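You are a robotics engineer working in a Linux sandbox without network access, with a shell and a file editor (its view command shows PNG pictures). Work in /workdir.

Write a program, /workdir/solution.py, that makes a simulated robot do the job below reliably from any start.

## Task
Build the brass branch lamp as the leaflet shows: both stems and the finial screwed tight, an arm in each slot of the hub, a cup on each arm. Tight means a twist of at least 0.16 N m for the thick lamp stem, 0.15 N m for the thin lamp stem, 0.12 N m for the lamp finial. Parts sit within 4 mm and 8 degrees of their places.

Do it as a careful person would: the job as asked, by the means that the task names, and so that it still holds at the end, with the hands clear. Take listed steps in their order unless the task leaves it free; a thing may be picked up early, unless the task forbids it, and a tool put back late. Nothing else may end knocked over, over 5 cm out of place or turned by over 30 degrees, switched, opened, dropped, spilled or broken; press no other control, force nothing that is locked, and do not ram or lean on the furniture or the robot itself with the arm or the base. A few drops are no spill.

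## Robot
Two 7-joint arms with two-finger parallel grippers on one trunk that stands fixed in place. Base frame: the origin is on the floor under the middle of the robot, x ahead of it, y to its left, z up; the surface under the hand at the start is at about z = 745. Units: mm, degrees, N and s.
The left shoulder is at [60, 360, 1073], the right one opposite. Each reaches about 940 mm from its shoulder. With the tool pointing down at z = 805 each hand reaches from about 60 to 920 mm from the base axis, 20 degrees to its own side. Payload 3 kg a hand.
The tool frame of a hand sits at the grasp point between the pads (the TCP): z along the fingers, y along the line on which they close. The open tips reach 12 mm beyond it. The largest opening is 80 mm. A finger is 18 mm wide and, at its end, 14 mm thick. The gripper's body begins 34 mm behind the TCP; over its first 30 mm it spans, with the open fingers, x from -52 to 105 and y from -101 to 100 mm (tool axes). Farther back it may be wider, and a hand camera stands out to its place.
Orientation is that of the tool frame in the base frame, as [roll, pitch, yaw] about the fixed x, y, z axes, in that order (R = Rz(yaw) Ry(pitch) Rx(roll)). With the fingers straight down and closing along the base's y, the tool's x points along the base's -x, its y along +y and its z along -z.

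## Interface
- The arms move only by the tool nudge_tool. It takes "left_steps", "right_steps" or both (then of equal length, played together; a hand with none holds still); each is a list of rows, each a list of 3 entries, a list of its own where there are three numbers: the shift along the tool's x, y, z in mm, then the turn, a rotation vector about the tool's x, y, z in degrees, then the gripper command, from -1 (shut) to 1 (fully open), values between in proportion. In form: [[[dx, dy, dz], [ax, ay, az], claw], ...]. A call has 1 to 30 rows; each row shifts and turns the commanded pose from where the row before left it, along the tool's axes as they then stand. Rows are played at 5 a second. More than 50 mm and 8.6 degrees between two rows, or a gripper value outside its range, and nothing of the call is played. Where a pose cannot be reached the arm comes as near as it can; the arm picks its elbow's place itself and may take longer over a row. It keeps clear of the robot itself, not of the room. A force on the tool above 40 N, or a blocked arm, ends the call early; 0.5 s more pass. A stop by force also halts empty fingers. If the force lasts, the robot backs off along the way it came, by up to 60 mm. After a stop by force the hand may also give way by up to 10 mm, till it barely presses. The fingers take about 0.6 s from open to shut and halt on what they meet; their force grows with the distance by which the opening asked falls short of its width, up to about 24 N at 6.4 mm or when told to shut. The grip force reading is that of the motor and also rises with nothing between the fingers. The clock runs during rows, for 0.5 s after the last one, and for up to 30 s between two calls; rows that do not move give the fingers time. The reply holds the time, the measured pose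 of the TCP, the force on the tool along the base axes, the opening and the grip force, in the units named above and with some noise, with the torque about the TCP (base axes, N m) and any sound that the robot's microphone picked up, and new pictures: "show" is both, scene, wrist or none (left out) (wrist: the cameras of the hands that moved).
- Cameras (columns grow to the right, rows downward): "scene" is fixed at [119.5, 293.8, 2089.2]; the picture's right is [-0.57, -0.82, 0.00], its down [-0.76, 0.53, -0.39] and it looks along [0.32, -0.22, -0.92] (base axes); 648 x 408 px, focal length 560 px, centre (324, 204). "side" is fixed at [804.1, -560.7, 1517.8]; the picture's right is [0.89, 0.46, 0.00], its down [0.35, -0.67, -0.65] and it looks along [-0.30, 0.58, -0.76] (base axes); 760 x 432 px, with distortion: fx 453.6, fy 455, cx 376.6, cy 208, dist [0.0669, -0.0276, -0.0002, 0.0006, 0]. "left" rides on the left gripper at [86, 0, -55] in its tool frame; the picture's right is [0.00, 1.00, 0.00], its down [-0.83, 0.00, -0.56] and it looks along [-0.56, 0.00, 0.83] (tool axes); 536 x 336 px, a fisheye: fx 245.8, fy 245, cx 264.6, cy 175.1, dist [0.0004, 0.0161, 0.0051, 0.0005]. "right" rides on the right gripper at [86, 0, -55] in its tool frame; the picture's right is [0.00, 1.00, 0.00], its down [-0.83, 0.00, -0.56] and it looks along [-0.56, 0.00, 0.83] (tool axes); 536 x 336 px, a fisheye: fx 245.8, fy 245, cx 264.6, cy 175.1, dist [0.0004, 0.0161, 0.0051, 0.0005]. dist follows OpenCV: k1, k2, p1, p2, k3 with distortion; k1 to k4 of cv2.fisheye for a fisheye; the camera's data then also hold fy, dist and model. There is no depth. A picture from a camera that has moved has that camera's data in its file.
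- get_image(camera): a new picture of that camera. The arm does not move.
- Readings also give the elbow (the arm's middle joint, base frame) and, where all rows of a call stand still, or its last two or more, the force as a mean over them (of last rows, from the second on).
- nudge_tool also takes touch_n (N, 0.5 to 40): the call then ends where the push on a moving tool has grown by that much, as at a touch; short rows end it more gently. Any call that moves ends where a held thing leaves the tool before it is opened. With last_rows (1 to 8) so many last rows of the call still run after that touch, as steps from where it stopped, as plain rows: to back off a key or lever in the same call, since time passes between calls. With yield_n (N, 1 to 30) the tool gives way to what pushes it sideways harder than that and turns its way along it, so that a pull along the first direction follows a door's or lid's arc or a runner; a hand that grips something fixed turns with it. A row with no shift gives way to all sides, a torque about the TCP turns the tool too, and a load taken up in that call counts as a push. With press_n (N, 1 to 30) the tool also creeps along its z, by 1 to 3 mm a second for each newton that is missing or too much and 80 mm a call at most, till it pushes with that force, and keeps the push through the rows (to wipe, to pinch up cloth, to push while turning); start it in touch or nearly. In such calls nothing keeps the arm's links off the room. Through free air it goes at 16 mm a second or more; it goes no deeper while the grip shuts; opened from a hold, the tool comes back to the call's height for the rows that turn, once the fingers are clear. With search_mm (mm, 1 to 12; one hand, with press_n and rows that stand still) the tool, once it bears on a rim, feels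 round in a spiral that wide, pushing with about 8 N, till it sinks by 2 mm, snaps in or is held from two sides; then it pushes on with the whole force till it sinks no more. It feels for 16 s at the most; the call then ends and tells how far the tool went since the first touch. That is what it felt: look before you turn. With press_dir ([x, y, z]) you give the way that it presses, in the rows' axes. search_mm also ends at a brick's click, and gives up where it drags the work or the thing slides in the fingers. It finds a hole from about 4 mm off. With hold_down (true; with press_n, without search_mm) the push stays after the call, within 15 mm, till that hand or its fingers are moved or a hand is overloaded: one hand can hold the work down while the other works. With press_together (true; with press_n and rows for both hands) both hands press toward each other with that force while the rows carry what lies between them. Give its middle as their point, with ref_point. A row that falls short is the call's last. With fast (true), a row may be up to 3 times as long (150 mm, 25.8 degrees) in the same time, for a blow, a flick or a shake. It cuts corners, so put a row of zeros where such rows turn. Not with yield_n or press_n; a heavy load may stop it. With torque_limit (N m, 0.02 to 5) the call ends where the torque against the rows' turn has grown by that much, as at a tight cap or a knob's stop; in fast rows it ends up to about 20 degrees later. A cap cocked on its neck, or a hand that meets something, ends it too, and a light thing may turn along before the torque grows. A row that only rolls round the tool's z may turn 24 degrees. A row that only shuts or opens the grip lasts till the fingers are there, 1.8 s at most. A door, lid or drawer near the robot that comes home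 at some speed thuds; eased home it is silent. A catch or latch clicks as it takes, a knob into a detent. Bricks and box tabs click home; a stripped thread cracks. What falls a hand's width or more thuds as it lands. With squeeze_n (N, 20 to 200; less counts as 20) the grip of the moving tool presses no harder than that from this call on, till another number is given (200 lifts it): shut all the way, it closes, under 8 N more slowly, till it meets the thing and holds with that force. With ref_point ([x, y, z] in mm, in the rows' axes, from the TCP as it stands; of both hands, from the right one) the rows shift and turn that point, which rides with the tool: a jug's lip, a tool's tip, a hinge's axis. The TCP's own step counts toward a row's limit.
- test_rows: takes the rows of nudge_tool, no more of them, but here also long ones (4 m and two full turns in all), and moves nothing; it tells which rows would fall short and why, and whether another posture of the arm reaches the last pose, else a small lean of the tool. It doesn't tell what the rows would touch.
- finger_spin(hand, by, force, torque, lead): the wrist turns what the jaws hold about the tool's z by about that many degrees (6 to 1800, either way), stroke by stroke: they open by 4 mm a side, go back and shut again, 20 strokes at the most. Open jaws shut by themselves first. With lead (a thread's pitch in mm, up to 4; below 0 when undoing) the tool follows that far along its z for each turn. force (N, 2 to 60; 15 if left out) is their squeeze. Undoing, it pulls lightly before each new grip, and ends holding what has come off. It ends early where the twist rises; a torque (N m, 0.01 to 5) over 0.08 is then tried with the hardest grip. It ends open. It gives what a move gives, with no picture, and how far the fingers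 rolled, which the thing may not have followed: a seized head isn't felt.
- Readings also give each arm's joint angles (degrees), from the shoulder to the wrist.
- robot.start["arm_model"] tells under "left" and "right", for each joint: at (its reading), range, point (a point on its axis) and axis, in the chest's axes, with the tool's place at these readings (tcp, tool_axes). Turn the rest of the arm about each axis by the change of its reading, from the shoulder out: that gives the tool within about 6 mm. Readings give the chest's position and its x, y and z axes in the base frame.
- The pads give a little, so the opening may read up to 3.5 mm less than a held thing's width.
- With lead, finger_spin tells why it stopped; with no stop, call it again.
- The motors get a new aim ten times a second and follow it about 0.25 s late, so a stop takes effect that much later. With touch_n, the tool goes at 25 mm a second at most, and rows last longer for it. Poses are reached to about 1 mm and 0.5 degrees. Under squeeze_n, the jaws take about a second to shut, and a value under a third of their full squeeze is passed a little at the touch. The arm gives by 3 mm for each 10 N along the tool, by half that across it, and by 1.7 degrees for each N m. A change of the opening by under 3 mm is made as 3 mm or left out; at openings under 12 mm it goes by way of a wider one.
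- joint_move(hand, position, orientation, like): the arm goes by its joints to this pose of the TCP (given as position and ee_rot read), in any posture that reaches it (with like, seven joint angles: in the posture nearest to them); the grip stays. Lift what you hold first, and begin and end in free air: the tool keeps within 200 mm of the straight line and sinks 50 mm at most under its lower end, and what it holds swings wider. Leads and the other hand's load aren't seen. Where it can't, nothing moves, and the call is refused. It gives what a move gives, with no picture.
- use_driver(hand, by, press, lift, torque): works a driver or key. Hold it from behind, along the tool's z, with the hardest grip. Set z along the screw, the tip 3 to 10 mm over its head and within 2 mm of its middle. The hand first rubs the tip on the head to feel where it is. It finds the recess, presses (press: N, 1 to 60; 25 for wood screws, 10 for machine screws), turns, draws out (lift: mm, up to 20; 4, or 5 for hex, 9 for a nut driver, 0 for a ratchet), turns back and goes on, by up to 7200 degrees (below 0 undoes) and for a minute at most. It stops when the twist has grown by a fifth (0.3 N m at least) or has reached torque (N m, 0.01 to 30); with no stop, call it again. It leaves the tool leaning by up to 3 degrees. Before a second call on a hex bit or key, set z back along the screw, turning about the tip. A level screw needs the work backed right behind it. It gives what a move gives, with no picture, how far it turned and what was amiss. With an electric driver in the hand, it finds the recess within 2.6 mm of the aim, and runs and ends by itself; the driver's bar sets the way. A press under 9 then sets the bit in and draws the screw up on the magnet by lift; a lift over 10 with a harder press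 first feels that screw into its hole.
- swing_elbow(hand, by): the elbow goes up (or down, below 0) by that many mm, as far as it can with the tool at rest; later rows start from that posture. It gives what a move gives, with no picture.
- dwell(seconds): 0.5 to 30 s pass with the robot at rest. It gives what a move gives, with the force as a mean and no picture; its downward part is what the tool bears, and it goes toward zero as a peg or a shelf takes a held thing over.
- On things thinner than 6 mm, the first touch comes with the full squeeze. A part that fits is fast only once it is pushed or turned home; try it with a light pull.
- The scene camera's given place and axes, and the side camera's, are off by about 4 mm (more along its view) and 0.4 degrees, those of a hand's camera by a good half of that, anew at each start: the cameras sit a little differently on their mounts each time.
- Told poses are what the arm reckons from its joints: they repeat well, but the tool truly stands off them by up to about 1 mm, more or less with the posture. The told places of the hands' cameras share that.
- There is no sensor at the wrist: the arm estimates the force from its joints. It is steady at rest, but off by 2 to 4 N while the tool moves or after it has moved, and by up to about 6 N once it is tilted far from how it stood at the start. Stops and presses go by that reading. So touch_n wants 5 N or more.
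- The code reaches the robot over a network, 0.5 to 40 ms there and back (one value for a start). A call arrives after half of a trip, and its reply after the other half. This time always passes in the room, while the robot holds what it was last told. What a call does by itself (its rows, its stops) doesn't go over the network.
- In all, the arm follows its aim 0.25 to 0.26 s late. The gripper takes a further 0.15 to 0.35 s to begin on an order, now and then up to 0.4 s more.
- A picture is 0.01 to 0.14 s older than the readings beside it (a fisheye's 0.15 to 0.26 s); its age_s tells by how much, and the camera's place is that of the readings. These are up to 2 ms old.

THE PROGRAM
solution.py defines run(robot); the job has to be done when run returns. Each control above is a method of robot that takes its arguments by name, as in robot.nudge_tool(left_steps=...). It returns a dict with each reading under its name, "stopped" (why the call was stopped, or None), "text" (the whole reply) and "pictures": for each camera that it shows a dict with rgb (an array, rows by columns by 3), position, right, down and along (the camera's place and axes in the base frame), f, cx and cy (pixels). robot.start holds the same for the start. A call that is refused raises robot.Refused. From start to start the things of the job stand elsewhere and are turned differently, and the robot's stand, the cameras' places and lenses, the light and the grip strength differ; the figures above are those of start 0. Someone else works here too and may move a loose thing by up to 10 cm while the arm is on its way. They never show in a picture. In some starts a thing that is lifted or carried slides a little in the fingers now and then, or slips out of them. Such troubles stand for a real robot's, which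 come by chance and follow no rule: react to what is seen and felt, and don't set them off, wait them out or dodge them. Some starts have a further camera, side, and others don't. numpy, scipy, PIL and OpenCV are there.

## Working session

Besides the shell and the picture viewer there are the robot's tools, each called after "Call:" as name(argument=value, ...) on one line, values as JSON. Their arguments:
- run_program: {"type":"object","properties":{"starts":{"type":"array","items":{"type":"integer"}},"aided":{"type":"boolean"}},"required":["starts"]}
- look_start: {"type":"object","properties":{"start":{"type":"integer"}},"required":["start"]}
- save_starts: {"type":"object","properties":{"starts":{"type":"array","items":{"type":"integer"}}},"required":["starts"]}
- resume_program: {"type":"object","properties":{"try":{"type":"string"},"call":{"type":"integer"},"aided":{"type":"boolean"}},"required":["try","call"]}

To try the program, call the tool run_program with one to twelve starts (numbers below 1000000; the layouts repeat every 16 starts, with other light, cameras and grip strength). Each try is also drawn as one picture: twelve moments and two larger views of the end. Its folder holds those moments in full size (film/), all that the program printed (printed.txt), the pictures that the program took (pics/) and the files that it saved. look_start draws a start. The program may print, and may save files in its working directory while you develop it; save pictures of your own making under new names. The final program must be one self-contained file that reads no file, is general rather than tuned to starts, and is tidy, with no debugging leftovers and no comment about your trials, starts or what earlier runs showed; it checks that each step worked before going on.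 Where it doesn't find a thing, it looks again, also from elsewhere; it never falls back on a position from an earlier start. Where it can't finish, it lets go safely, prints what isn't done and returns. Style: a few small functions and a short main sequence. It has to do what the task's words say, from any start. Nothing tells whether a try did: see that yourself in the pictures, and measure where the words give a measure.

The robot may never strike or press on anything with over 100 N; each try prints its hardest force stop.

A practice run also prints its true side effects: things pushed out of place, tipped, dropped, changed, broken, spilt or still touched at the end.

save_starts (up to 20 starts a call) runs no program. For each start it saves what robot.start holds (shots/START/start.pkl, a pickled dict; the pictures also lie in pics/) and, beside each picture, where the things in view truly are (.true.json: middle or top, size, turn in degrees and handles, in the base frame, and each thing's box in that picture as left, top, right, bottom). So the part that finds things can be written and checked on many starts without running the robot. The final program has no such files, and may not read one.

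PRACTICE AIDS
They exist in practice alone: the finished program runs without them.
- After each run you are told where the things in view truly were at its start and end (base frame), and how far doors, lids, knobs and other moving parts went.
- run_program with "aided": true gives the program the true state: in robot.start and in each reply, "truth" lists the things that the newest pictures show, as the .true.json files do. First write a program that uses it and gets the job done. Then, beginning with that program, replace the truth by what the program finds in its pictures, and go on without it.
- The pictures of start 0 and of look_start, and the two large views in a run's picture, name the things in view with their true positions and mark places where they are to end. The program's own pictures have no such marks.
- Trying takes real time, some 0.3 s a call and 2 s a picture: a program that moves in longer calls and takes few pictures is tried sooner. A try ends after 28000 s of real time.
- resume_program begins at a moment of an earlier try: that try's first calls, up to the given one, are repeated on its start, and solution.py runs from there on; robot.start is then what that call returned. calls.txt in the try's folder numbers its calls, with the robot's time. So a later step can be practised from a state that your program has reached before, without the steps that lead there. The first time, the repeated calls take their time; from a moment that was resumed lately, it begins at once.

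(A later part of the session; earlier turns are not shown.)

```bash
cd /workdir && cat src/a_geom.py src/b_shapes.py src/c_vision.py
```

```text
"""Builds the brass branch lamp in the leaflet's order.

Poses are 4 x 4 matrices in the base frame; lengths are in mm and angles in degrees.
"""
import time
import warnings
from collections import namedtuple
from functools import cache
from itertools import product

import cv2
import numpy as np
from scipy.sparse.csgraph import dijkstra
from scipy.spatial import ConvexHull, cKDTree
from scipy.spatial.distance import cdist
from scipy.spatial.transform import Rotation

X, Y, Z = np.eye(3)
TABLE, BOARD = 745, 753   # heights of the table and of the green board on it


class Trouble(Exception):
    """A step has not worked."""


# ---------------------------------------------------------------- poses

def pose(rotation=np.eye(3), position=(0, 0, 0)):
    rotation, position = np.asarray(rotation, float), np.asarray(position, float)
    out = np.zeros(np.broadcast_shapes(rotation.shape[:-2], position.shape[:-1]) + (4, 4))
    out[..., :3, :3], out[..., :3, 3], out[..., 3, 3] = rotation, position, 1
    return out


def shift(x=0, y=0, z=0):
    return pose(position=np.stack(np.broadcast_arrays(x, y, z), -1))


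def turn(axis, angle=1):
    vector = np.multiply.outer(angle, axis)
    matrices = Rotation.from_rotvec(vector.reshape(-1, 3), degrees=True).as_matrix()
    return pose(matrices.reshape(vector.shape + (3,)))


def inverse(frame):
    return np.linalg.inv(frame)


def apply(frame, points):
    """One point, or rows of points, carried by a pose or by each of many poses."""
    moved = np.asarray(points) @ np.swapaxes(frame[..., :3, :3], -1, -2)
    return moved + (frame[..., :3, 3] if np.ndim(points) == 1 else frame[..., None, :3, 3])


def rotation_vector(frame):
    return Rotation.from_matrix(frame[..., :3, :3]).as_rotvec(degrees=True)


def norm(vectors):
    return np.linalg.norm(vectors, axis=-1)


def gap(a, b):
    """The distance and the angle between two poses."""
    return norm(a[..., :3, 3] - b[..., :3, 3]), norm(rotation_vector(inverse(a) @ b))


def between(a, b, share):
    """The poses at these shares of the straight way from a to b."""
    path = a @ turn(rotation_vector(inverse(a) @ b), share)
    path[..., :3, 3] += np.multiply.outer(share, (b - a)[:3, 3])
    return path


def line(a, b, step=25):
    """Poses from a, left out, straight to b."""
    count = int(np.ceil(max(*np.divide(gap(a, b), (step, 8)), 1)))
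    return between(a, b, np.arange(1, count + 1) / count)


def yaws(step):
    return turn(Z, np.arange(0, 360, step))


DOWN = turn(Y, 180)


# ---------------------------------------------------------------- shapes

def box(xs, ys, zs):
    return np.array([(x, y, z) for x in xs for y in ys for z in zs], float)


def lathe(profile, sides=24):
    """The convex pieces of a turned part, from its radii and heights."""
    run = np.diff(profile, axis=0)
    hollows = 1 + np.flatnonzero(run[:-1, 0] * run[1:, 1] < run[:-1, 1] * run[1:, 0])
    ends, ring = [0, *hollows, len(run)], apply(yaws(360 / sides), X)
    return [np.vstack([r * ring + z * Z for r, z in profile[a:b + 1]]) for a, b in zip(ends, ends[1:])]


def plates(*outlines):
    return [np.array([(x, y, z) for x, z in corners for y in (-2.1, 2.1)]) for corners in outlines]


def skin(pieces, step):
    """Points on the surface of convex pieces, about a step apart."""
    random, points = np.random.default_rng(0), list(pieces)
    for piece in pieces:
        faces = piece[ConvexHull(piece).simplices]
        areas = norm(np.cross(faces[:, 1] - faces[:, 0], faces[:, 2] - faces[:, 0]))
        chosen = random.choice(len(faces), int(3 * areas.sum() / step ** 2), p=areas / areas.sum())
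        points.append((random.dirichlet([0.6] * 3, len(chosen))[:, None] @ faces[chosen])[:, 0])
    points = np.vstack(points)
    return points[np.unique(np.floor(points / step), axis=0, return_index=True)[1]]


class Outline:
    """Convex pieces, as a camera sees them: brass, or dark on brass."""

    def __init__(self, pieces, dark=False):
        self.pieces, self.dark, self.corners = pieces, dark, np.vstack(pieces)
        ends = np.cumsum([len(piece) for piece in pieces])
        self.spans = list(zip([0, *ends], ends))
        self.middle = (self.corners.min(0) + self.corners.max(0)) / 2
        self.outlines = [self]


class Shape(Outline):
    """A kind of part.

    rests:   its attitudes when it lies about; core is a point well inside it
    grasps:  poses of the tool on it and the widths there; seating counts the first ones, which may seat it
    step:    the turn about its axis after which it looks the same
    seat:    how far above its carrier it sits; entry is how far its tip goes into or over the carrier
    thread:  how far it is then screwed down; twist is the torque that it needs, in N m
    """

    def __init__(self, name, pieces, core, rests, grasps, seating=1, step=30, seat=0, entry=0, tip=(0, 0, 0),
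                 thread=0, twist=0):
        super().__init__(pieces)
        self.name, self.core, self.rests, self.step = name, np.array(core, float), rests, step
        self.seat, self.entry, self.tip, self.thread, self.twist = seat, entry, np.array(tip), thread, twist
        self.cloud, self.turns = skin(pieces, 3.5), yaws(step)
        self.grasps, self.widths = (np.array(column) for column in zip(*grasps))
        self.seating = np.arange(len(grasps)) < seating


def leaning(*angles):
    return list(turn(Y, np.array(angles)))


def across(height, width, *leans):
    """Grasps across a turned part: from its top (a lean of 0), its side or its bottom."""
    return [(shift(z=height) @ lean @ DOWN, width) for lean in leaning(*leans)]


def by_faces(x, z, *leans, sides=(0, 180)):
    """Grasps on the two faces of an arm, with the camera toward its tab (side 0) or toward its pin."""
    return [(shift(x, 0, z) @ lean @ turn(Z, side) @ DOWN, 4.2) for lean in leaning(*leans) for side in sides]


def by_edges(x, z, slope, width, *leans):
    """Grasps on two edges of an arm, from either face."""
    return [(shift(x, 0, z) @ turn(Y, slope) @ turn(X, face) @ shift(z=6) @ lean @ turn(Z, side) @ DOWN, width)
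            for lean in leaning(*leans) for face in (90, -90) for side in (0, 180)]


FOOT = Shape("foot", lathe([(65.5, 0), (66.1, 5), (61, 8), (40, 14), (15, 26), (18, 28), (18, 32), (4.5, 32), (4.5, 41)], 48),
             (0, 0, 5), leaning(0), across(38, 36, 0))
THICK = Shape("thick stem", lathe([(17.9, 0), (17.9, 10.6), (9.6, 15.7), (16.1, 23), (16.1, 42.9), (9.1, 51), (16.9, 56.2),
                                   (16.9, 60.2), (3.9, 60.2), (3.9, 89.7)]),
              (0, 0, 30), leaning(0, 90), across(61, 33.8, 0) + across(31, 32.2, -90, -72, 118),
              seat=32, entry=9, thread=5, twist=0.16)
HUB = Shape("hub", lathe([(29.8, 0), (29.8, 20), (28.1, 21.7)], 40),
            (0, 0, 11), leaning(0, 180, 90), [(turn(Z, yaw) @ shift(z=16) @ DOWN, 60) for yaw in (0, 36)]
            + across(6, 60, 180) + across(11, 60, -90, 90), seating=2, step=72, seat=60, entry=30)
THIN = Shape("thin stem", lathe([(11.9, 0), (11.9, 10.5), (7.2, 16.5), (12.2, 23.7), (12.2, 43.5), (6.1, 52.1), (11, 59.3),
                                 (11, 62.5), (3, 62.5), (3, 94.2)]),
             (0, 0, 33), leaning(0, 90), across(66, 22, 0) + across(33, 24.5, -90, -72, 118),
             seat=22, entry=8, thread=6, twist=0.15)
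DISH = Shape("dish", lathe([(20.6, 0), (30.7, 7.5), (37, 13.8)], 10) + lathe([(9, 0), (9, 24)]),
             (0, 0, 10), leaning(0, 180, 162), across(25, 18, 0) + across(7, 70, 180, 162),
             step=36, seat=62, entry=32)
FINIAL = Shape("finial", lathe([(8.8, 0), (8.8, 10.6), (6.2, 13.3), (12.2, 18.4), (12.2, 30), (3.9, 41.2), (1.2, 47.8)]),
               (0, 0, 24), leaning(0, 92), across(29, 24.5, 0) + across(3, 17.6, -90, -75, 118),
               seat=24, entry=8, thread=6, twist=0.12)
CUP = Shape("cup", lathe([(12, 0), (12, 1.6), (6.5, 4), (6.5, 8)]) + lathe([(6.7, 8), (13.5, 12.1), (19.1, 18.9), (22, 26.6)], 10),
            (0, 0, 20), leaning(0, 180, 66), across(26, 42, 0) + across(1, 24, 180, -66, -90, 90),
            step=36, seat=12, entry=10.5)

PIN = shift(x=32)   # where an arm carries its cup
ARM_SEATING = [grasp for x, z, lean in [(13, 1, 20), (11, 1, 24), (10, 1, 28), (8, 2, 33), (6, 3, 40)]
               for grasp in by_faces(x, z, lean, sides=[180])]
ARM = Shape("arm", plates([(-43, -3.9), (-43, -19.3), (-41.4, -22.5), (-34.4, -22.5), (-32.8, -19.3), (-32.8, -3.9)],
                          [(-43, -3.9), (-43, 10.4), (-28.2, 15.5), (-13.3, 10), (-23.9, -3.9)],
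                          [(-23.9, -3.9), (-13.3, 10), (4.8, 4.6), (5.5, -12.8), (-10.8, -9.5)],
                          [(4.8, 4.6), (17.7, 5.5), (21.8, -8.9), (5.5, -12.8)],
                          [(17.7, 5.5), (24.7, 9.5), (37.3, 9.5), (36, 2.2), (21.8, -8.9)])
            + [apply(PIN, piece) for piece in lathe([(7.7, 9.5), (7.7, 12), (3, 12), (3, 20.2), (1.5, 22.4)], 16)],
            (-3, 0, -3), leaning(2, 14) + list(turn(Y, -4) @ turn(X, np.array([90, -90]))),
            ARM_SEATING + by_faces(8, 0, 0, 12) + by_faces(-24, 9, -45, sides=[0]) + by_faces(-36, 3, -100)
            + by_edges(-37.9, -21, 90, 10.2, 0, 12) + by_edges(-3, -2, 14, 17.5, 0, -20, 20) + by_edges(12, -3, -9, 16.5, 0),
            seating=len(ARM_SEATING), step=360, entry=18.6, tip=(-38, 0, -22.5))

SLOTS = Outline(list(apply(yaws(72), box((15.2, 24.8), (-2.05, 2.05), [22]))), dark=True)
HUB.outlines.append(SLOTS)
IN_SLOTS = yaws(72) @ shift(58, 0, 25.9)   # the poses of the arms on the hub
RACK = shift(np.arange(-120, 101, 55), 235, 0)   # the blocks that hold arms, from the board's middle
IN_RACK = RACK @ turn(Z, -90) @ shift(38, 0, 22.7) @ turn(Y, 2)
COLUMN = [THICK, HUB, THIN, DISH, FINIAL]
KIT = {FOOT: 1, DISH: 1, HUB: 1, THICK: 1, CUP: 5, THIN: 1, ARM: 5, FINIAL: 1}


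# ---------------------------------------------------------------- pictures

MOUNT = pose(np.transpose([[0, 1, 0], [-0.829, 0, -0.559], [-0.559, 0, 0.829]]), [86, 0, -55])
BRASS_COLOUR = np.array([0.76, 0.6, 0.25])
BRASS, DARK = 3, 4   # a view's layers after red, green and blue

# A fitted pose, the share of the outline that matches, and by how many the matching points outnumber the others.
Fit = namedtuple("Fit", "pose support merit")


class View:
    """One picture of a hand's camera, with the balls that stand for the robot blanked out."""

    def __init__(self, picture, hand, balls=np.zeros((0, 4))):
        self.hand = hand
        self.told = pose(np.transpose([picture[k] for k in ("right", "down", "along")]), picture["position"])
        self.focal = np.array([picture["f"], picture["fy"]])
        self.centre = np.array([picture["cx"], picture["cy"]])
        self.bend = np.r_[picture["dist"][3::-1], 1]
        rgb = cv2.GaussianBlur(picture["rgb"].astype(np.float32), (0, 0), 0.5)
        red, green, blue = cv2.split(rgb + 3)
        brass = 0.5 + (np.minimum(0.58 * green, 0.8 * green - 0.21 * red) - blue) / green / 0.2
        dark = 2 - 3 * red / cv2.morphologyEx(red, cv2.MORPH_CLOSE, np.ones((21, 21)))
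        self.layers = np.dstack([rgb, np.clip(brass, 0, 1), np.clip(dark, 0, 1)])
        rows, columns = np.indices(green.shape)
        self.open = np.uint8(np.hypot(columns - self.centre[0], rows - self.centre[1]) < 1.12 * self.focal[0])
        self.open[[0, 1, -2, -1]] = self.open[:, [0, 1, -2, -1]] = 0
        offsets = balls[:, :3] - self.frame[:3, 3]
        ahead = offsets @ self.frame[:3, 2] > 35
        sizes = self.focal[0] * balls[ahead, 3] / norm(offsets[ahead])
        for x, y, size in np.rint(np.c_[self.project(balls[ahead, :3]), sizes]).astype(int).tolist():
            cv2.circle(self.open, (x, y), size, 0, -1)

    @property
    def frame(self):
        return self.told @ self.hand.camera_error

    def project(self, points):
        frame = self.frame
        local = (points - frame[:3, 3]) @ frame[:3, :3]
        off = np.hypot(local[..., 0], local[..., 1]) + 1e-9
        angle = np.arctan2(off, local[..., 2])
        scale = angle * np.polyval(self.bend, np.minimum(angle, 1.4) ** 2) / off
        return self.centre + self.focal * local[..., :2] * scale[..., None]


def sample(layers, pixels):
    return cv2.remap(np.ascontiguousarray(layers), pixels.astype(np.float32), None, cv2.INTER_LINEAR)


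def rim(view, shape, place):
    """Points on the outline of a shape, in its own frame, and their outward normals in the picture."""
    pixels = view.project(apply(place, shape.corners)).astype(np.float32)
    hulls = [first + cv2.convexHull(pixels[first:last], returnPoints=False)[:, 0] for first, last in shape.spans]
    tail, head = np.concatenate(hulls), np.concatenate([np.roll(hull, -1) for hull in hulls])
    run = pixels[head] - pixels[tail]
    length = norm(run) + 1e-9
    normals = run[:, ::-1] * [1, -1] / length[:, None]
    ends = np.cumsum(length)
    marks = np.arange(0, ends[-1], max(2, ends[-1] / 900))
    edge = np.searchsorted(ends, marks)
    share = ((ends[edge] - marks) / length[edge])[:, None]
    spots = pixels[head[edge]] - share * run[edge]
    beyond = (spots + 0.2 * normals[edge]) @ normals.T - (pixels[tail] * normals).sum(1)
    starts = np.cumsum([0] + [len(hull) for hull in hulls[:-1]])
    keep = (np.maximum.reduceat(beyond, starts, axis=1).min(1) > 0) & (sample(view.open, spots[None])[0] > 0)
    edge, share = edge[keep], share[keep]
    rim.last = tail[edge], head[edge], share   #DEV
    return share * shape.corners[tail[edge]] + (1 - share) * shape.corners[head[edge]], normals[edge]


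def find_edges(view, pixels, normals, reach, dark):
    """How far along each normal the shape ends, whether that edge is plain, and whether brass hides it."""
    offsets = np.arange(-reach - 2, reach + 2.1, 0.5)
    spots = pixels[:, None] + offsets[:, None] * normals[:, None]
    profile = sample(view.layers, spots)
    change = profile[:, 5:-3, :3] - profile[:, 3:-5, :3]
    gleam = 0 if dark else change @ BRASS_COLOUR
    change = np.sqrt(np.maximum((change ** 2).sum(2) - 0.9 * gleam ** 2, 0))
    inside = profile[..., DARK if dark else BRASS]
    step = np.maximum(inside[:, :-8], inside[:, 2:-6]) - np.minimum(inside[:, 8:], inside[:, 6:-2])
    score = change / (change.max(1, keepdims=True) + 1e-6) * np.clip(2 * step - 0.4, 0, 1)
    score /= 1 + (offsets[4:-4] / (1.5 * reach)) ** 2
    best = np.clip(score.argmax(1), 1, score.shape[1] - 2)
    before, peak, after = (score[np.arange(len(best)), best + i] for i in (-1, 0, 1))
    fine = np.clip((after - before) / (2 * (2 * peak - before - after) + 1e-6), -1, 1)
    middle = len(offsets) // 2
    hidden = (profile[:, middle - 3:middle + 5, BRASS].min(1) > 0.5) & (not dark)
    return offsets[4 + best] + 0.5 * fine, peak > 0.3, hidden


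def measure(view, shape, place, reach):
    """Weighted errors along an outline, their slopes and points, and how many points match and how many should."""
    local, normals = rim(view, shape, place)
    if not len(local) or shape.dark and apply(inverse(place), view.frame[:3, 3])[2] < 50:
        return np.zeros(0), np.zeros((0, 3)), np.zeros((0, 3)), 0, 0
    points = apply(place, local)
    pixels = view.project(points + np.vstack([np.zeros(3), 0.1 * np.eye(3)])[:, None])
    error, plain, hidden = find_edges(view, pixels[0], normals, reach, shape.dark)
    weight = plain / np.sqrt(1 + (error / (0.22 * reach)) ** 2) / (0.4 + 0.2 * reach)
    weight *= np.clip(2.4 - 2 * np.abs(error) / reach, 0, 1)
    slopes = ((pixels[1:] - pixels[0]) * normals).sum(2).T / 0.1
    good = plain & (np.abs(error) < 1.3)
    measure.last = pixels[0], normals, error, weight   #DEV
    return weight * error, weight[:, None] * slopes, points, good.sum(), (good | ~hidden).sum()


def change_slopes(slopes, points, frame):
    """The slopes for shifts along and turns about a frame's axes."""
    turns = np.radians(np.cross(points - frame[:3, 3], slopes))
    return np.hstack([slopes @ frame[:3, :3], turns @ frame[:3, :3]])


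def changed(change):
    return shift(*change[:3]) @ turn(change[3:])


def fit(shape, guess, views, doubt, pivot=None, start=np.zeros(6), reaches=(8, 6, 5, 4, 3, 3)):
    """Fits a shape to the views; doubt is the uncertainty of the guess along and about the axes of the pivot."""
    pivot = pose(position=apply(guess, shape.middle)) if pivot is None else pivot
    prior, change = np.diag(np.array(doubt, float) ** -2), start
    for reach in reaches:
        place = pivot @ changed(change) @ inverse(pivot) @ guess
        errors, slopes, points, good, seen = zip(*[measure(view, outline, place, reach)
                                                   for view in views for outline in shape.outlines])
        slopes = change_slopes(np.vstack(slopes), np.vstack(points), pivot @ shift(*change[:3]))
        change = change + np.linalg.solve(slopes.T @ slopes + prior, slopes.T @ np.concatenate(errors) - prior @ change)
    return Fit(pivot @ changed(change) @ inverse(pivot) @ guess, sum(good) / (sum(seen) + 12), 2 * sum(good) - sum(seen))


def locate(shape, guess, views, doubt, pivot=None):
    """Like fit, but where the outline matches badly it also starts from poses round the guess."""
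    best = fit(shape, guess, views, doubt, pivot)
    for start in np.random.default_rng(0).uniform(-2.5, 2.5, (24, 6)) * doubt:
        if best.support > 0.72:
            break
        other = fit(shape, guess, views, doubt, pivot, start)
        best = other if other.merit > best.merit + 5 else best
    return best
```

```bash
cd /workdir && cat src/d_search.py src/e_kin.py src/f_body.py
```

```text
# ---------------------------------------------------------------- finding the parts

class Brass:
    """How surely each small cell over the board is brass, from what several views show along it."""

    CELL = np.array([2.0, 2.0, 4.0])

    def __init__(self, views, board):
        self.origin = np.r_[board - [300, 600], TABLE - 4]
        size = (300, 600, 29)
        axes = [self.origin[i] + 2 * (np.arange(0, size[i], 4) + 1.5) for i in (0, 1)]
        coarse = np.stack(np.meshgrid(self.origin[2] + 4 * np.arange(size[2]), *axes, indexing="ij"), -1)
        total, count = np.zeros((2, size[2], size[0], size[1]), np.float32)
        for view in views:
            brass = cv2.dilate(view.layers[..., BRASS], np.ones((2, 2))) * view.open
            layers = np.dstack([brass, view.open]).astype(np.float32)
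            for level, pixels in enumerate(view.project(coarse[..., [1, 2, 0]]).astype(np.float32)):
                seen = sample(layers, cv2.resize(pixels, None, fx=4, fy=4))
                total[level] += seen[..., 0]
                count[level] += seen[..., 1]
        self.cells = np.ascontiguousarray(np.moveaxis((total / np.maximum(count, 2)) ** 2, 0, 2))
        self.free = np.zeros(size[:2], bool)
        self.free[45:240, 45:-45] = True

    def index(self, offsets):
        return np.rint(offsets / self.CELL).astype(int) @ (np.array(self.cells.strides) // 4)

    def columns(self, points):
        return tuple(np.rint((points[:, :2] - self.origin[:2]) / 2).astype(int).T)

    def claim(self, shape, place):
        for x, y in zip(*self.columns(apply(place, shape.cloud))):
            self.free[max(x - 1, 0):x + 2, max(y - 1, 0):y + 2] = False

    def match(self, shape, attitude, floor):
        """Scores and poses of a part that rests in this way, one for each place where it might."""
        core = apply(attitude, shape.core)
        points = apply(attitude, shape.cloud) - core
        around = np.vstack(apply(yaws(45), 5 * X)[:, None] + points)
        around = around[cKDTree(points[:, :2]).query(around[:, :2])[0] > 4.3]
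        turns = turn(Z, np.arange(0, shape.step if abs(attitude[2, 2]) > 0.9999 else 360, 8))
        inner, outer = (self.index(apply(turns, np.random.default_rng(0).choice(p, 70))) for p in (points, around))
        height = floor - points[:, 2].min()
        cells = np.argwhere((self.cells[:, :, round((height - self.origin[2]) / 4)] > 0.4) & self.free)
        spots = np.c_[cells * 2 + self.origin[:2], np.full(len(cells), height)]
        flat, anchors = self.cells.ravel(), self.index(spots - self.origin)[:, None]
        spot, yaw = np.nonzero(flat[anchors[..., None] + inner[:, :12]].mean(2) > 0.45)
        scores = flat[anchors[spot] + inner[yaw]].mean(1) - flat[anchors[spot] + outer[yaw]].mean(1)
        keep = scores > 0.25
        return scores[keep], pose(position=spots[spot[keep]]) @ turns[yaw[keep]] @ shift(*-core) @ attitude


FLAT, ASKEW = [6, 6, 0.3, 0.3, 0.3, 15], [6, 6, 4, 7, 7, 15]


def fit_resting(shape, guess, views):
    """Fits a part that rests flat, or else one that leans on something."""
    best = fit(shape, guess, views, FLAT)
    if 0.3 < best.support < 0.85:
        askew = fit(shape, best.pose, views, ASKEW)
        best = max(best, askew._replace(merit=0.85 * askew.merit), key=lambda result: result.merit)
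    return best


def search(brass, views, shape, wanted, floors, likely=np.zeros((0, 4, 4))):
    """Finds up to so many parts of a shape, trying the likely poses first; returns their poses."""
    matches = [brass.match(shape, attitude, floor) for attitude in shape.rests for floor in floors]
    scores, poses = (np.concatenate(column) for column in zip((np.full(len(likely), 9), likely), *matches))
    favour = np.where(poses[:, 2, 2] > 0.999, 1.1, 1)
    scores, middles, found = scores * favour, apply(poses, shape.middle), []
    for _ in range(wanted + len(likely) + 4):
        scores *= brass.free[brass.columns(apply(poses, shape.core))]
        if len(found) == wanted or not scores.any():
            break
        near = np.flatnonzero((norm(middles - middles[scores.argmax()]) < 16) & (scores > 0.65 * scores.max()))
        top = scores.max()   #DEV
        fits = []
        while len(fits) < 8 and scores[near].any():
            best = near[scores[near].argmax()]
            result = fit_resting(shape, poses[best], views)
            fits.append(result._replace(merit=result.merit * favour[best]))
            distance, angle = gap(poses[near], poses[best])
            scores[near[(distance < 12) & (angle < 10)]] = 0
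        best = max(fits, key=lambda result: result.merit)
        search.log.append((shape, best.pose, [round(float(f[1]), 2) for f in fits], top))  #DEV
        if best.support > 0.6:
            found.append(best.pose)
            brass.claim(shape, best.pose)
    return found
search.log = []  #DEV


def find_board(views):
    """The middle of the green board."""
    xs, ys = np.arange(200, 1100, 2.0), np.arange(-700, 800, 2.0)
    grid = np.stack(np.broadcast_arrays(xs[:, None], ys, BOARD), -1)
    votes = np.zeros(grid.shape[:2], np.float32)
    for view in views:
        red, green, blue = cv2.split(view.layers[..., :3])
        votes += sample(np.float32(np.where((green > 1.25 * red + 3) & (green > 1.1 * blue), 1, -1) * view.open), view.project(grid))
    cover = cv2.blur(np.clip(votes, -1, 1), (401, 161), borderType=cv2.BORDER_CONSTANT)
    row, column = np.unravel_index(cover.argmax(), cover.shape)
    return np.array([xs[row], ys[column]])


def landmarks(brass):
    """Rough poses of the round parts that stand upright on the board."""
    found = []
    for shape in (FOOT, DISH, HUB, THICK, CUP):
        scores, poses = brass.match(shape, np.eye(4), BOARD)
        for _ in range(KIT[shape]):
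            if scores.max(initial=0) > 0.5:
                found.append((shape, poses[scores.argmax()]))
                brass.claim(*found[-1])
                scores *= norm(poses[:, :2, 3] - found[-1][1][:2, 3]) > 35
    return found


def calibrate(views, parts):
    """Finds how the cameras sit on their mounts, along with the poses of parts that stand on the board."""
    hands = list(dict.fromkeys(view.hand for view in views))
    prior = np.diag(np.array([3, 3, 4, 0.4, 0.4, 0.4] * len(hands) + [9, 9, 0.1, 0.1, 0.1, 20] * len(parts)) ** -2.0)
    change = np.zeros((len(hands) + len(parts), 6))
    for reach in (14, 12, 10, 8, 6, 4, 3, 3):
        normal, pull = prior.copy(), -prior @ change.ravel()
        for number, (shape, place) in enumerate(parts, len(hands)):
            place = shift(*change[number, :3]) @ place @ turn(change[number, 3:])
            for view in views:
                errors, slopes, points, good, seen = measure(view, shape, place, reach)
                if reach < 5 and good < 0.5 * seen:
                    continue
                rows = np.zeros((len(errors),) + change.shape)
                rows[:, number] = change_slopes(slopes, points, pose(position=place[:3, 3]))
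                rows[:, hands.index(view.hand)] = -change_slopes(slopes, points, view.frame)
                rows = rows.reshape(len(errors), change.size)
                normal += rows.T @ rows
                pull += rows.T @ errors
        change += np.linalg.solve(normal, pull).reshape(-1, 6)
        for hand, error in zip(hands, change):
            hand.camera_error = changed(error)
    return change  #DEV


# ---------------------------------------------------------------- arms

class Chain:
    """The kinematics of one arm."""

    def __init__(self, start, name):
        model = start["arm_model"][name]
        chest = pose(np.transpose(start["chest axes"]), start["chest position"])
        axes = np.array(model["axis"]) @ chest[:3, :3].T
        self.axes = axes / norm(axes)[:, None]
        self.points = apply(chest, model["point"])
        self.cross = np.cross(np.eye(3), self.axes[:, None])
        self.at = np.array(model["at"])
        self.tool = chest @ pose(Rotation.from_matrix(np.transpose(model["tool_axes"])).as_matrix(), model["tcp"])
        self.spin = np.sign(self.axes[6] @ self.tool[:3, 2])   # the last joint's way for a clockwise roll
        self.low, self.high = np.transpose(model["range"]) + [[6], [-6]]
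        self.low[[3, 5]] = 36, 4   # short of a stretched elbow and a straight wrist

    def forward(self, joints):
        """The tool's poses, and the points and axes of the joints, for rows of joint angles."""
        angle = np.radians(joints - self.at)[..., None, None]
        turns = np.eye(3) + np.sin(angle) * self.cross + (1 - np.cos(angle)) * (self.cross @ self.cross)
        moves = pose(turns, self.points - (turns @ self.points[..., None])[..., 0])
        for i in range(1, 7):
            moves[:, i] = moves[:, i - 1] @ moves[:, i]
        points = apply(moves, self.points[:, None])[:, :, 0]
        return moves[:, 6] @ self.tool, points, (moves[..., :3, :3] @ self.axes[..., None])[..., 0]

    def solve(self, goals, seeds, rounds=8):
        """Joint angles near the seeds for the tool's poses, and how awkward they are: endlessly if out of reach."""
        joints, free = np.array(np.broadcast_to(seeds, (len(goals), 7)), float), [0, 1, 3, 4, 5]
        for _ in range(rounds):
            tool, points, axes = self.forward(joints)
            error = np.hstack([(goals - tool)[:, :3, 3] / 300, (goals - tool)[:, :3, 2]])
            slope = np.dstack([np.cross(axes, tool[:, None, :3, 3] - points) / 300, np.cross(axes, tool[:, None, :3, 2])])
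            slope = slope[:, free]
            step = np.linalg.solve(slope @ np.swapaxes(slope, 1, 2) + 2e-3 * np.eye(5), slope @ error[..., None])[..., 0]
            step = np.degrees(step) / np.maximum(1, np.abs(step).max(1, keepdims=True) / 0.7)
            joints[:, free] = np.clip(joints[:, free] + step, self.low[free], self.high[free])
        roll, middle = inverse(tool) @ goals, (self.low[6] + self.high[6]) / 2
        joints[:, 6] += self.spin * np.degrees(np.arctan2(roll[:, 1, 0], roll[:, 0, 0]))
        joints[:, 6] = middle + (joints[:, 6] - middle + 180) % 360 - 180
        spare = np.minimum(joints - self.low, self.high - joints)
        awkward = (np.clip(2 - spare / 12, 0, None) ** 2).sum(1) + np.abs(joints[:, 2]) / 60
        return joints, np.where((norm(error) < 0.004) & (spare[:, 6] > 0), awkward, np.inf)

    def reach(self, goals):
        """Like solve, with the elbow upright or, where that is awkward, swung to either side."""
        joints, awkward = self.solve(goals, [0, 20, 0, 110, 0, 60, 0], 11)
        for swing in (-30, 30):
            bad = np.flatnonzero(awkward > 0.6)
            other, cost = self.solve(goals[bad], [-swing / 2, 20, swing, 110, 0, 60, 0], 11)
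            better = cost < awkward[bad]
            joints[bad[better]], awkward[bad[better]] = other[better], cost[better]
        return joints, awkward

    def links(self, joints):
        """For each row of joint angles, the balls that cover the arm down to its wrist."""
        tool, points, axes = self.forward(joints)
        shoulder, elbow, wrist = points[:, 0], points[:, 3], points[:, 5]
        balls = [(shoulder + share * (elbow - shoulder), 85) for share in (0.4, 0.7, 1)]
        balls += [(elbow + share * (wrist - elbow), 65) for share in (0.2, 0.4, 0.6, 0.8, 1)]
        balls += [(elbow + share * (wrist - elbow) + 70 * axes[:, 5], 55) for share in (0.7, 0.85, 1)]
        balls += [(apply(tool, -207 * Z), 65)]
        return np.stack([as_balls(*ball) for ball in balls], 1)


# ---------------------------------------------------------------- the room that a hand takes

BODY = np.array([[(-30, 30), (-102, 102), (-150, -34)],     # palm
                 [(-52, 0), (-18, 18), (-85, -45)],         # plug
                 [(65, 105), (-22, 22), (-78, -34)],        # camera
                 [(0, 85), (-12, 12), (-105, -60)],         # its bracket
                 [(-45, 45), (-45, 45), (-262, -90)]])      # wrist
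FINGER = np.array([[(-9, 9), (0, 16), (-7, 12)], [(-10, 10), (6, 23), (-16, -7)], [(-10, 10), (6, 27), (-34, -16)]])
BODY_SKIN, FINGER_SKIN = skin([box(*b) for b in BODY], 13), skin([box(*b) for b in FINGER], 3.5)
BODY_CORNERS, FINGER_CORNERS = (np.vstack([box(*b) for b in boxes]) for boxes in (BODY, FINGER))
PLAY = 7   # how far each finger opens beyond what it is to take


def as_balls(points, radius=0):
    return np.concatenate([points, np.full(points.shape[:-1] + (1,), radius)], -1)


def finger_points(width, points=FINGER_SKIN):
    one = points + width / 2 * Y
    return np.vstack([one, one * [1, -1, 1]])


def hand_balls(tool, *widths):
    """Balls that cover a hand with its fingers at these openings."""
    fingers = np.vstack([finger_points(width) for width in widths])
    return np.vstack([as_balls(apply(tool, BODY_SKIN)), as_balls(apply(tool, fingers))])


def hand_room(tools, widths, balls, play=PLAY):
    """How near a hand at each of these poses comes to the balls, with its fingers shut to a width or opened."""
    local = inverse(tools)[:, :3].astype(np.float32) @ np.c_[balls[:, :3], np.ones(len(balls))].T.astype(np.float32)
    x, y, z = local[:, 0], np.abs(local[:, 1]), local[:, 2]
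    beside = y - np.float32(np.reshape(widths, (-1, 1)) / 2)
    beside -= np.clip(beside - 10, 0, play)
    room = np.full(x.shape, 99 + balls[:, 3], np.float32)
    for boxes, offsets in ((BODY, (x, y, z)), (FINGER, (x, beside, z))):
        for limits in boxes.tolist():
            outside = [np.maximum(low - along, along - high) for along, (low, high) in zip(offsets, limits)]
            np.minimum(room, np.maximum(np.maximum(*outside[:2]), outside[2]), out=room)
    return (room - np.float32(balls[:, 3])).min(1, initial=99)


def ball_room(rows, balls):
    """How near each row of balls comes to the other balls."""
    gaps = (cdist(rows.reshape(-1, 4)[:, :3], balls[:, :3]) - balls[:, 3]).min(1, initial=999)
    return (gaps.reshape(rows.shape[:2]) - rows[..., 3]).min(1)
```

```bash
cd /workdir && cat src/g_hand.py src/h_bench.py src/i_plan.py
```

```text
# ---------------------------------------------------------------- parts and hands

class Part:
    """A part, at an offset from what carries it: another part, a hand or nothing."""

    def __init__(self, shape, offset, carrier=None):
        self.shape, self.offset, self.carrier = shape, offset, carrier

    @property
    def pose(self):
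        return self.carrier.pose @ self.offset if self.carrier else self.offset

    def put(self, place, carrier=None):
        self.offset, self.carrier = inverse(carrier.pose) @ place if carrier else place, carrier

    @property
    def cloud(self):
        return apply(self.pose, self.shape.cloud)


class Hand:
    """One arm with its gripper and its camera."""

    def __init__(self, robot, name):
        self.robot, self.name, self.chain = robot, name, Chain(robot.start, name)
        self.camera_error, self.opening = np.eye(4), 80
        self.part = self.hold = None   # what it holds, and by which of that shape's grasps
        self.read(robot.start)
        self.aim = self.pose

    def read(self, reply):
        position, angles, self.joints, self.width, self.force, self.torque = (
            np.array(reply[f"{self.name}_{key}"])
            for key in ("position", "ee_rot", "joint angles", "grip_width", "force", "wrist_torque"))
        self.pose = pose(Rotation.from_euler("xyz", angles, degrees=True).as_matrix(), position)
        log_reply(self, reply)   #DEV
        return reply

    def play(self, path=(), still=0, **options):
        """Leads the tool through poses; tells whether nothing stopped it."""
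        poses = np.array([self.aim, *path])
        steps = [*(inverse(poses[:-1]) @ poses[1:]), *[np.eye(4)] * still]
        rows = [[step[:3, 3].round(4).tolist(), rotation_vector(step).round(4).tolist(), float(self.opening / 40 - 1)]
                for step in steps]
        for first in range(0, len(rows), 30):
            reply = self.robot.nudge_tool(**{self.name + "_steps": rows[first:first + 30]}, show="none", **options)
            if self.read(reply)["stopped"]:
                break
        free = not reply["stopped"] and gap(self.pose, poses[-1])[0] < 8
        self.aim = poses[-1] if free else self.pose
        return free

    def move(self, goal, step=25):
        if not self.play(line(self.aim, goal, step)):
            raise Trouble(f"the {self.name} hand was stopped on its way")

    def feel(self, goal, step=5, force=6):
        """Goes straight to a pose till something is in the way; returns how far short of it the tool stays."""
        for _ in range(5):
            before = gap(self.pose, goal)[0]
            if self.play(line(self.aim, goal, step), touch_n=force) or not 2.5 < gap(self.pose, goal)[0] < before - 1.5:
                break
        return gap(self.pose, goal)[0]

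    def swing(self, goal, joints):
        """Goes to a pose by the joints; where the tool lies flat the arm's own planner is not trusted with the way."""
        angles = np.linspace(self.joints, joints, 2 + int(np.abs(joints - self.joints).sum() / 8))
        tools = np.array([*self.chain.forward(angles[:-1])[0], goal])
        last = np.flatnonzero(tools[:, 2, 2] < -0.6).max(initial=0)
        done = last if last and self.jump(tools[last], angles[last]) else 0
        if done < len(tools) - 1:
            self.play(tools[done + 1:], fast=True)
            if gap(self.pose, goal)[0] < 8 and np.abs(joints - self.joints).max() > 12:
                self.jump(goal, joints)
        if gap(self.pose, goal)[0] > 8:
            raise Trouble(f"the {self.name} arm was stopped on its way")

    def jump(self, goal, joints):
        """One move by the joints; tells whether the robot took it on."""
        angles = Rotation.from_matrix(goal[:3, :3]).as_euler("xyz", degrees=True)
        try:
            reply = self.read(self.robot.joint_move(hand=self.name, position=goal[:3, 3].tolist(),
                                                    orientation=angles.tolist(), like=joints.tolist()))
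        except self.robot.Refused:
            log("REFUSED", joints)  #DEV
            return False
        if np.abs(joints - self.joints).max() > 8: log("POSTURE", joints)  #DEV
        self.aim = self.pose
        if reply["stopped"]:
            raise Trouble(f"the {self.name} arm has met something")
        return True

    def grip(self, opening):
        self.opening = min(opening, 80)
        if not self.play(still=1):
            self.play(still=1)

    def look(self):
        time.sleep(0.3)   # a picture is that old
        picture = self.robot.get_image(camera=self.name)["pictures"][self.name]
        log_picture(self, picture)   #DEV
        masks = [hand_balls(hand.pose, hand.width) for hand in (self, self.other)]
        for balls in masks:
            balls[:, 3] = np.where(np.arange(len(balls)) < len(BODY_SKIN), 9, 3)
        return View(picture, self, np.vstack(masks))

    @property
    def empty(self):
        return not self.part or self.width < 0.4 * self.part.shape.widths[self.hold]

    @property
    def grasp(self):
        """The tool's pose on the part that it holds."""
        return inverse(self.part.offset)

    def balls(self, joints=None):
        """The whole arm as an obstacle: as it stands, or at these joint angles."""
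        tool = self.pose if joints is None else self.chain.forward(joints[None])[0][0]
        links = self.chain.links((self.joints if joints is None else joints)[None])[0]
        pillar = as_balls(self.chain.points[0] - np.outer((0, 90, 180, 270), Z), 105)
        return np.vstack([hand_balls(tool, self.width)[::3], links[:-1], pillar])

    @property
    def parked(self):
        """Its joint angles when it is out of the way."""
        return np.array([-8, -20, 0, 140, 0, 60, np.clip(self.joints[6], -185, 95)])

    def effort(self, joints):
        """The cost of going to each row of joint angles, and of getting away again."""
        return np.abs(joints - self.joints).max(1) / 100 + norm((joints - self.parked)[:, :6]) / 60


# ---------------------------------------------------------------- the bench

BACK = shift(z=np.array([0, -25, -60]))   # the way of the tool out of a grasp
BLOCKS = as_balls(np.vstack(apply(RACK, skin([box((-11, 11), (-16, 16), (0, 20))], 4))))
LEAFLET = as_balls(np.array([(170 + 0.736 * z, y, z - 8) for z in range(0, 270, 11) for y in range(-330, 331, 20)]))


class Bench:
    """What the robot knows: where the board is, which parts lie loose and which make up the lamp so far."""

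    def __init__(self, robot):
        self.hands = left, right = Hand(robot, "left"), Hand(robot, "right")
        left.other, right.other = right, left
        self.board = find_board([View(robot.start["pictures"][hand.name], hand) for hand in self.hands])
        self.loose, self.lamp = [], []

    def mounted(self, shape):
        return [part for part in self.lamp if part.shape is shape]

    def obstacles(self, without=None):
        parts = self.loose + self.lamp + [hand.part for hand in self.hands if hand.part]
        fixed = np.vstack([BLOCKS, LEAFLET]) + [*self.board, BOARD, 0]
        return np.vstack([fixed] + [as_balls(part.cloud) for part in parts if part is not without])

    def height(self, points):
        """How high the lowest of each row of points is above the board or the table."""
        on_board = (np.abs(points[..., :2] - self.board) < (163, 403)).all(-1)
        return (points[..., 2] - np.where(on_board, BOARD, TABLE)).min(-1)

    def tip_height(self, tools, widths):
        """The height of the fingers, shut to these widths or opened."""
        return self.height(np.hstack([apply(tools @ shift(y=side * (widths / 2 + play)), FINGER_CORNERS * [1, side, 1])
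                                      for side in (-1, 1) for play in (0, PLAY)]))

    def room(self, hand, tools, joints, widths, balls, play=PLAY, load=np.zeros((0, 3))):
        """How near a hand, its arm and its load come to the balls or to the board, at each pose."""
        if not len(tools):
            return np.zeros(0)
        near = (np.abs(balls[:, :3] - tools[:, :3, 3].mean(0)) < np.ptp(tools[:, :3, 3], axis=0) + 270).all(1)
        sparse = (balls[:, 3] > 0) | (np.arange(len(balls)) % 5 == 0)
        arm = np.hstack([hand.chain.links(joints), as_balls(apply(tools, load), 2)])
        return np.min([hand_room(tools, widths, balls[near], play), ball_room(arm, balls[sparse]),
                       self.height(apply(tools, BODY_CORNERS)), self.height(arm[..., :3] - arm[..., 3:] * Z)], 0)

    def rate(self, hand, ways, widths, without=None, other=None):
        """The cost of each way, a row of the tool's poses, and the joint angles at its poses.

        The other arm counts as parked unless its balls are given.
        """
        balls = np.vstack([self.obstacles(without), hand.other.balls(hand.other.parked) if other is None else other])
        angles, awkward = hand.chain.reach(ways[:, 0])
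        joints, room, widths = [], np.full(len(ways), 99.0), np.broadcast_to(widths, len(ways))
        for tools in np.swapaxes(ways, 0, 1):
            joints.append(hand.chain.solve(tools, angles, 5))
            awkward = np.where(np.abs(joints[-1][0] - angles).max(1) < 45, np.maximum(awkward, joints[-1][1]), np.inf)
            angles, live = joints[-1][0], np.isfinite(awkward) & (room > 1)
            room[live] = np.minimum(room[live], self.room(hand, tools[live], angles[live], widths[live], balls))
        return awkward + np.where(room > 1, 10 / np.maximum(room, 1), np.inf), np.stack([q for q, _ in joints], 1)


# ---------------------------------------------------------------- getting about

def travel(bench, hand, goal, joints):
    """Takes a hand through free air to a pose, by the quickest route that keeps clear of everything."""
    balls = np.vstack([bench.obstacles(hand.part)[::3], hand.other.balls()])
    load = apply(hand.part.offset, hand.part.shape.cloud[::8]) if hand.part else np.zeros((0, 3))

    def room(angles):
        tools = hand.chain.forward(angles)[0]
        tips = bench.tip_height(tools, np.full(len(tools), hand.width))
        return np.minimum(bench.room(hand, tools, angles, hand.width, balls, 0, load), tips), tools[:, :3, 3]

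    def around(place, seed):
        steps = box((-70, 0), (0, 130 * np.sign(hand.chain.points[0, 1])), (0, 50, 110, 190))[1:]
        angles, awkward = hand.chain.solve(np.array([*shift(*steps.T) @ place, place @ BACK[2]]), seed)
        return angles[np.isfinite(awkward) & (np.abs(angles - seed).max(1) < 80)]

    def risk(first, last):
        rooms, spots = room(np.linspace(first, last, 4 + int(np.abs(first - last).max() / 5)))
        lack = (np.minimum(22, (end_rooms + 0.3 * cdist(spots, ends)).min(1)) - 4 - rooms).max()
        bulge = norm(spots - np.linspace(spots[0], spots[-1], len(spots))).max()
        sag = min(spots[0, 2], spots[-1, 2]) - spots[:, 2].min()
        return np.inf if lack > 9 or bulge > 150 or sag > 35 else 40 * max(lack, 0)

    end_rooms, ends = room(np.array([hand.joints, joints]))
    half = (hand.joints + joints) / 2
    vias = np.vstack([around(hand.pose, hand.joints), around(goal, joints), half, (*hand.parked[:6], half[6])])
    stations = np.vstack([hand.joints, joints, vias[room(vias)[0] > 15]])
    costs = 30 + (np.abs(stations[:, None] - stations) * [2, 2, 1, 2, 1, 1, 1]).max(2)
    checked = set()
    while True:
        totals, onward = dijkstra(costs.T, indices=1, return_predecessors=True)
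        if np.isinf(totals[0]):
            raise Trouble(f"the {hand.name} hand finds no clear route")
        route = [0]
        while route[-1] != 1:
            route.append(onward[route[-1]])
        legs = set(zip(route, route[1:])) - checked
        if not legs:
            break
        for leg in legs:
            costs[leg] += risk(*stations[list(leg)])
        checked |= legs
    log("  travel", hand.name, "vias", len(route) - 2, "checked", len(checked), "cost %.0f" % totals[0], "ends", end_rooms)  #DEV
    for via in stations[route[1:-1]]:
        hand.swing(hand.chain.forward(via[None])[0][0], via)
    hand.swing(goal, joints)


def park(bench, hand):
    if np.abs(hand.joints - hand.parked).max() > 12:
        travel(bench, hand, hand.chain.forward(hand.parked[None])[0][0], hand.parked)


def sights(target, headings, slopes, distances, glances=(0,)):
    """The tool's poses in which its camera sees a target, along a heading and down a slope, so far off its own axis."""
    heading, slope, distance, glance = np.transpose(list(product(headings, slopes, distances, glances)))
    eyes = shift(*target) @ turn(Z, heading) @ turn(Y, 90 + slope) @ shift(z=-distance)
    return eyes @ turn(Z, 90) @ turn(X, glance) @ inverse(MOUNT)


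def peek(bench, hand, tools, costs, other=None):
    """Takes a picture from the best of these poses; returns a list that is empty if there is room at none."""
    rating, joints = bench.rate(hand, tools[:, None], hand.width, hand.part, other)
    best = np.argmin(rating + costs + hand.effort(joints[:, 0]) / 2)
    if np.isinf(rating[best]):
        return []
    log("  peek", hand.name, "rating %.1f cost %.1f" % (rating[best], costs[best]), "eye", (tools[best] @ MOUNT)[:3, 3], "tilt %.0f" % np.degrees(np.arccos(-tools[best, 2, 2])))  #DEV
    if other is None:
        park(bench, hand.other)
    travel(bench, hand, tools[best], joints[best, 0])
    return [hand.look()]


def peek_from(bench, hand, eye, heading, slope):
    """Takes a picture from a point, or from farther back if there is no room."""
    distances = np.arange(0, 200, 30)
    return peek(bench, hand, sights(eye, [heading], [slope], distances), distances / 60)


# ---------------------------------------------------------------- looking round

def survey(bench, aside=0):
    """Looks over the whole board and finds the loose parts; the first time it also calibrates the cameras."""
    views, turned = [], []
    for hand, side in zip(bench.hands, (1, -1)):
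        for x, y, slope in ((-110, 110, 75), (-40, 110, 58), (-40, 310, 58), (-110, 310, 75)):
            views += peek_from(bench, hand, (*bench.board + (x, side * y + aside), 985), 0, slope)
        for heading in (90, -90) * (not bench.lamp):
            turned += peek_from(bench, hand, (*bench.board + (-60, 250 * side + 20 - 86 * np.sign(heading)), 945), heading, 56)
    if not bench.lamp:
        change = calibrate(views + turned, landmarks(Brass(views, bench.board)))
        log("calibration", change[:2].ravel())  #DEV
        bench.board = find_board(views)
    brass = Brass(views, bench.board)
    for place in search(brass, views, FOOT, 1, [BOARD]):
        bench.lamp = bench.lamp or [Part(FOOT, np.eye(4))]
        bench.lamp[0].offset = pose(bench.lamp[0].offset[:3, :3], (*place[:2, 3], BOARD))
    bench.loose = []
    for shape, count in list(KIT.items())[1:]:
        count -= len(bench.mounted(shape)) + sum(hand.part.shape is shape for hand in bench.hands if hand.part)
        tries = [([BOARD, BOARD - 4, BOARD + 20], shift(*bench.board, BOARD) @ IN_RACK) if shape is ARM else ([BOARD],), ([TABLE],)]
        for options in tries:
            places = search(brass, views, shape, count, *options) if count else []
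            bench.loose += [Part(shape, place) for place in places]
            count -= len(places)
    log_bench(bench)  #DEV


# ---------------------------------------------------------------- choosing grasps

HANDOVER, RELAY = 8, 12   # the costs of passing a part to the other hand, and of doing so by way of the board
HOVER = 5                 # how far above its carrier a part is aimed


def seating_ways(bench, hand, shape, goal, grasps, widths):
    """For each grasp the least cost of seating the part with it, the part's pose then, the tool's way and its first joint angles.

    The way leads from beside the goal to above it, down and back out.
    """
    goals = goal @ shape.turns
    tools = goals @ grasps[:, None]
    over = shift(z=shape.entry + HOVER) @ tools
    ways = np.stack([np.stack([over @ shift(0, side, -45), over, tools, tools @ BACK[2]], 2) for side in (-60, 60)], 2)
    ways = ways.reshape(-1, 4, 4, 4)
    cost, joints = bench.rate(hand, ways, np.repeat(widths, 2 * len(goals)), hand.part)
    cost += (shape is not ARM) * (np.abs(ways[:, 1, 0, 1]) + hand.effort(joints[:, 0]) / 9)   # fingers left and right, in sight
    best = cost.reshape(len(grasps), -1).argmin(1)
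    rows = best + 2 * len(goals) * np.arange(len(grasps))
    return cost[rows], goals[best // 2], ways[rows], joints[rows, 0]


def meeting_places(bench):
    """The poses of a part in which the hands may pass it, over the board."""
    spots = np.array([(bench.board[0] - 110, y, z) for y in (-190, -70, 70, 190) for z in (900, 990)])
    return (pose(position=spots)[:, None] @ yaws(30)).reshape(-1, 4, 4)


def crowding(shape, grasp, width):
    """While one hand has this grasp, the cost of each turn of each grasp for the other hand."""
    balls = np.vstack([hand_balls(grasp, width, width + 2 * PLAY), hand_balls(grasp @ BACK[1], width + 2 * PLAY)[::3]])
    balls = balls[norm(balls[:, :3]) < 190]
    tools, widths = (shape.turns[:, None] @ shape.grasps).reshape(-1, 4, 4), np.tile(shape.widths, len(shape.turns))
    room = hand_room(tools, widths, balls)
    room[room > 2] = np.minimum(room[room > 2], hand_room(tools[room > 2] @ BACK[1], widths[room > 2], balls))
    return np.where(room > 2, 15 / np.maximum(room, 2), np.inf).reshape(len(shape.turns), -1)


@cache
def passes(bench, shape):
    """For each giving hand, the cost of a handover from each grasp to each grasp."""
    tools = meeting_places(bench)[:, None, None] @ shape.turns[:, None] @ shape.grasps
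    awkward = {hand: hand.chain.reach(tools.reshape(-1, 4, 4))[1].reshape(tools.shape[:3]) for hand in bench.hands}
    tight = np.array([crowding(shape, *grasp) for grasp in zip(shape.grasps, shape.widths)])
    return {hand: HANDOVER + (awkward[hand][:, 0, :, None, None] + awkward[hand.other][:, None] + tight).min((0, 2))
            for hand in bench.hands}


def prospects(bench, shape, goal):
    """For each hand and grasp, the cost of seating the part at once, and the least cost by any means."""
    direct = {hand: np.full(len(shape.grasps), np.inf) for hand in bench.hands}
    for hand, cost in direct.items():
        cost[shape.seating] = seating_ways(bench, hand, shape, goal, shape.grasps[shape.seating], shape.widths[shape.seating])[0]
    stands = shape.seating & (shape is not ARM)
    least = first = {hand: np.minimum(direct[hand], np.where(stands, RELAY + direct[hand.other].min(), np.inf)) for hand in direct}
    for _ in range(2):
        least = {hand: np.minimum(first[hand], (passes(bench, shape)[hand] + least[hand.other]).min(1)) for hand in direct}
    return direct, least


def approaches(bench, part):
    """The tool's poses on a loose part, levelled, set aside and raised to clear the board, with their costs, grasps and turns."""
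    shape = part.shape
    options = np.array(list(product(range(len(shape.turns)), range(len(shape.grasps)), (0, 1, 2), (0, -4, 4))))
    ideal = part.pose @ shape.turns[options[:, 0]] @ shape.grasps[options[:, 1]]
    levelling = np.degrees(np.arctan2(ideal[:, 2, 1], -ideal[:, 2, 2])) * options[:, 2] / 2
    keep = (ideal[:, 2, 2] < -0.4) & (np.abs(levelling) < 25) & ((np.abs(levelling) > 2) | (options[:, 2] == 0))
    (turns, holds, _, aside), ideal, levelling = options[keep].T, ideal[keep], levelling[keep]
    tools, widths = ideal @ turn(X, levelling) @ shift(y=aside), shape.widths[holds]
    tools = shift(z=np.maximum(0.5 - bench.tip_height(tools, widths), 0)) @ tools
    loss = np.max([apply((tools - ideal) @ shift(y=side * widths / 2), 12 * Z)[:, 2] for side in (-1, 1)], 0)
    cost = (loss / 4) ** 2 + np.abs(levelling) / 30 + 3 * (1 + tools[:, 2, 2]) + np.abs(aside) / 2
    keep = (loss < 7.5) & (widths + 2 * np.abs(aside) < 75)
    return tools[keep], cost[keep], holds[keep], turns[keep]


Pick = namedtuple("Pick", "cost hand part tool hold turn joints")


def best_pick(bench, hands, parts, least, earlier=None):
    """The cheapest way to pick up one of the parts; after an earlier choice, those near it are cheaper."""
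    picks = []
    for part in parts:
        tools, cost, holds, turns = approaches(bench, part)
        if earlier:
            cost += gap(tools, earlier.tool)[1] / 15 + gap(tools, earlier.tool)[0] / 10
        crowded = min(norm((part.pose - bench.lamp[0].pose)[:2, 3]), 200) / 15   # such parts go before the lamp spreads
        for hand in hands:
            rows = np.flatnonzero(np.isfinite(least[hand][holds]))
            rating, joints = bench.rate(hand, tools[rows, None] @ BACK, part.shape.widths[holds[rows]], part)
            picks += [Pick(rating[i] + cost[row] + least[hand][holds[row]] + crowded, hand, part, tools[row], holds[row],
                           part.shape.turns[turns[row]], joints[i, -1]) for i, row in enumerate(rows) if np.isfinite(rating[i])]
    if not picks:
        raise Trouble("no part can be taken")
    return min(picks, key=lambda pick: pick.cost)
```

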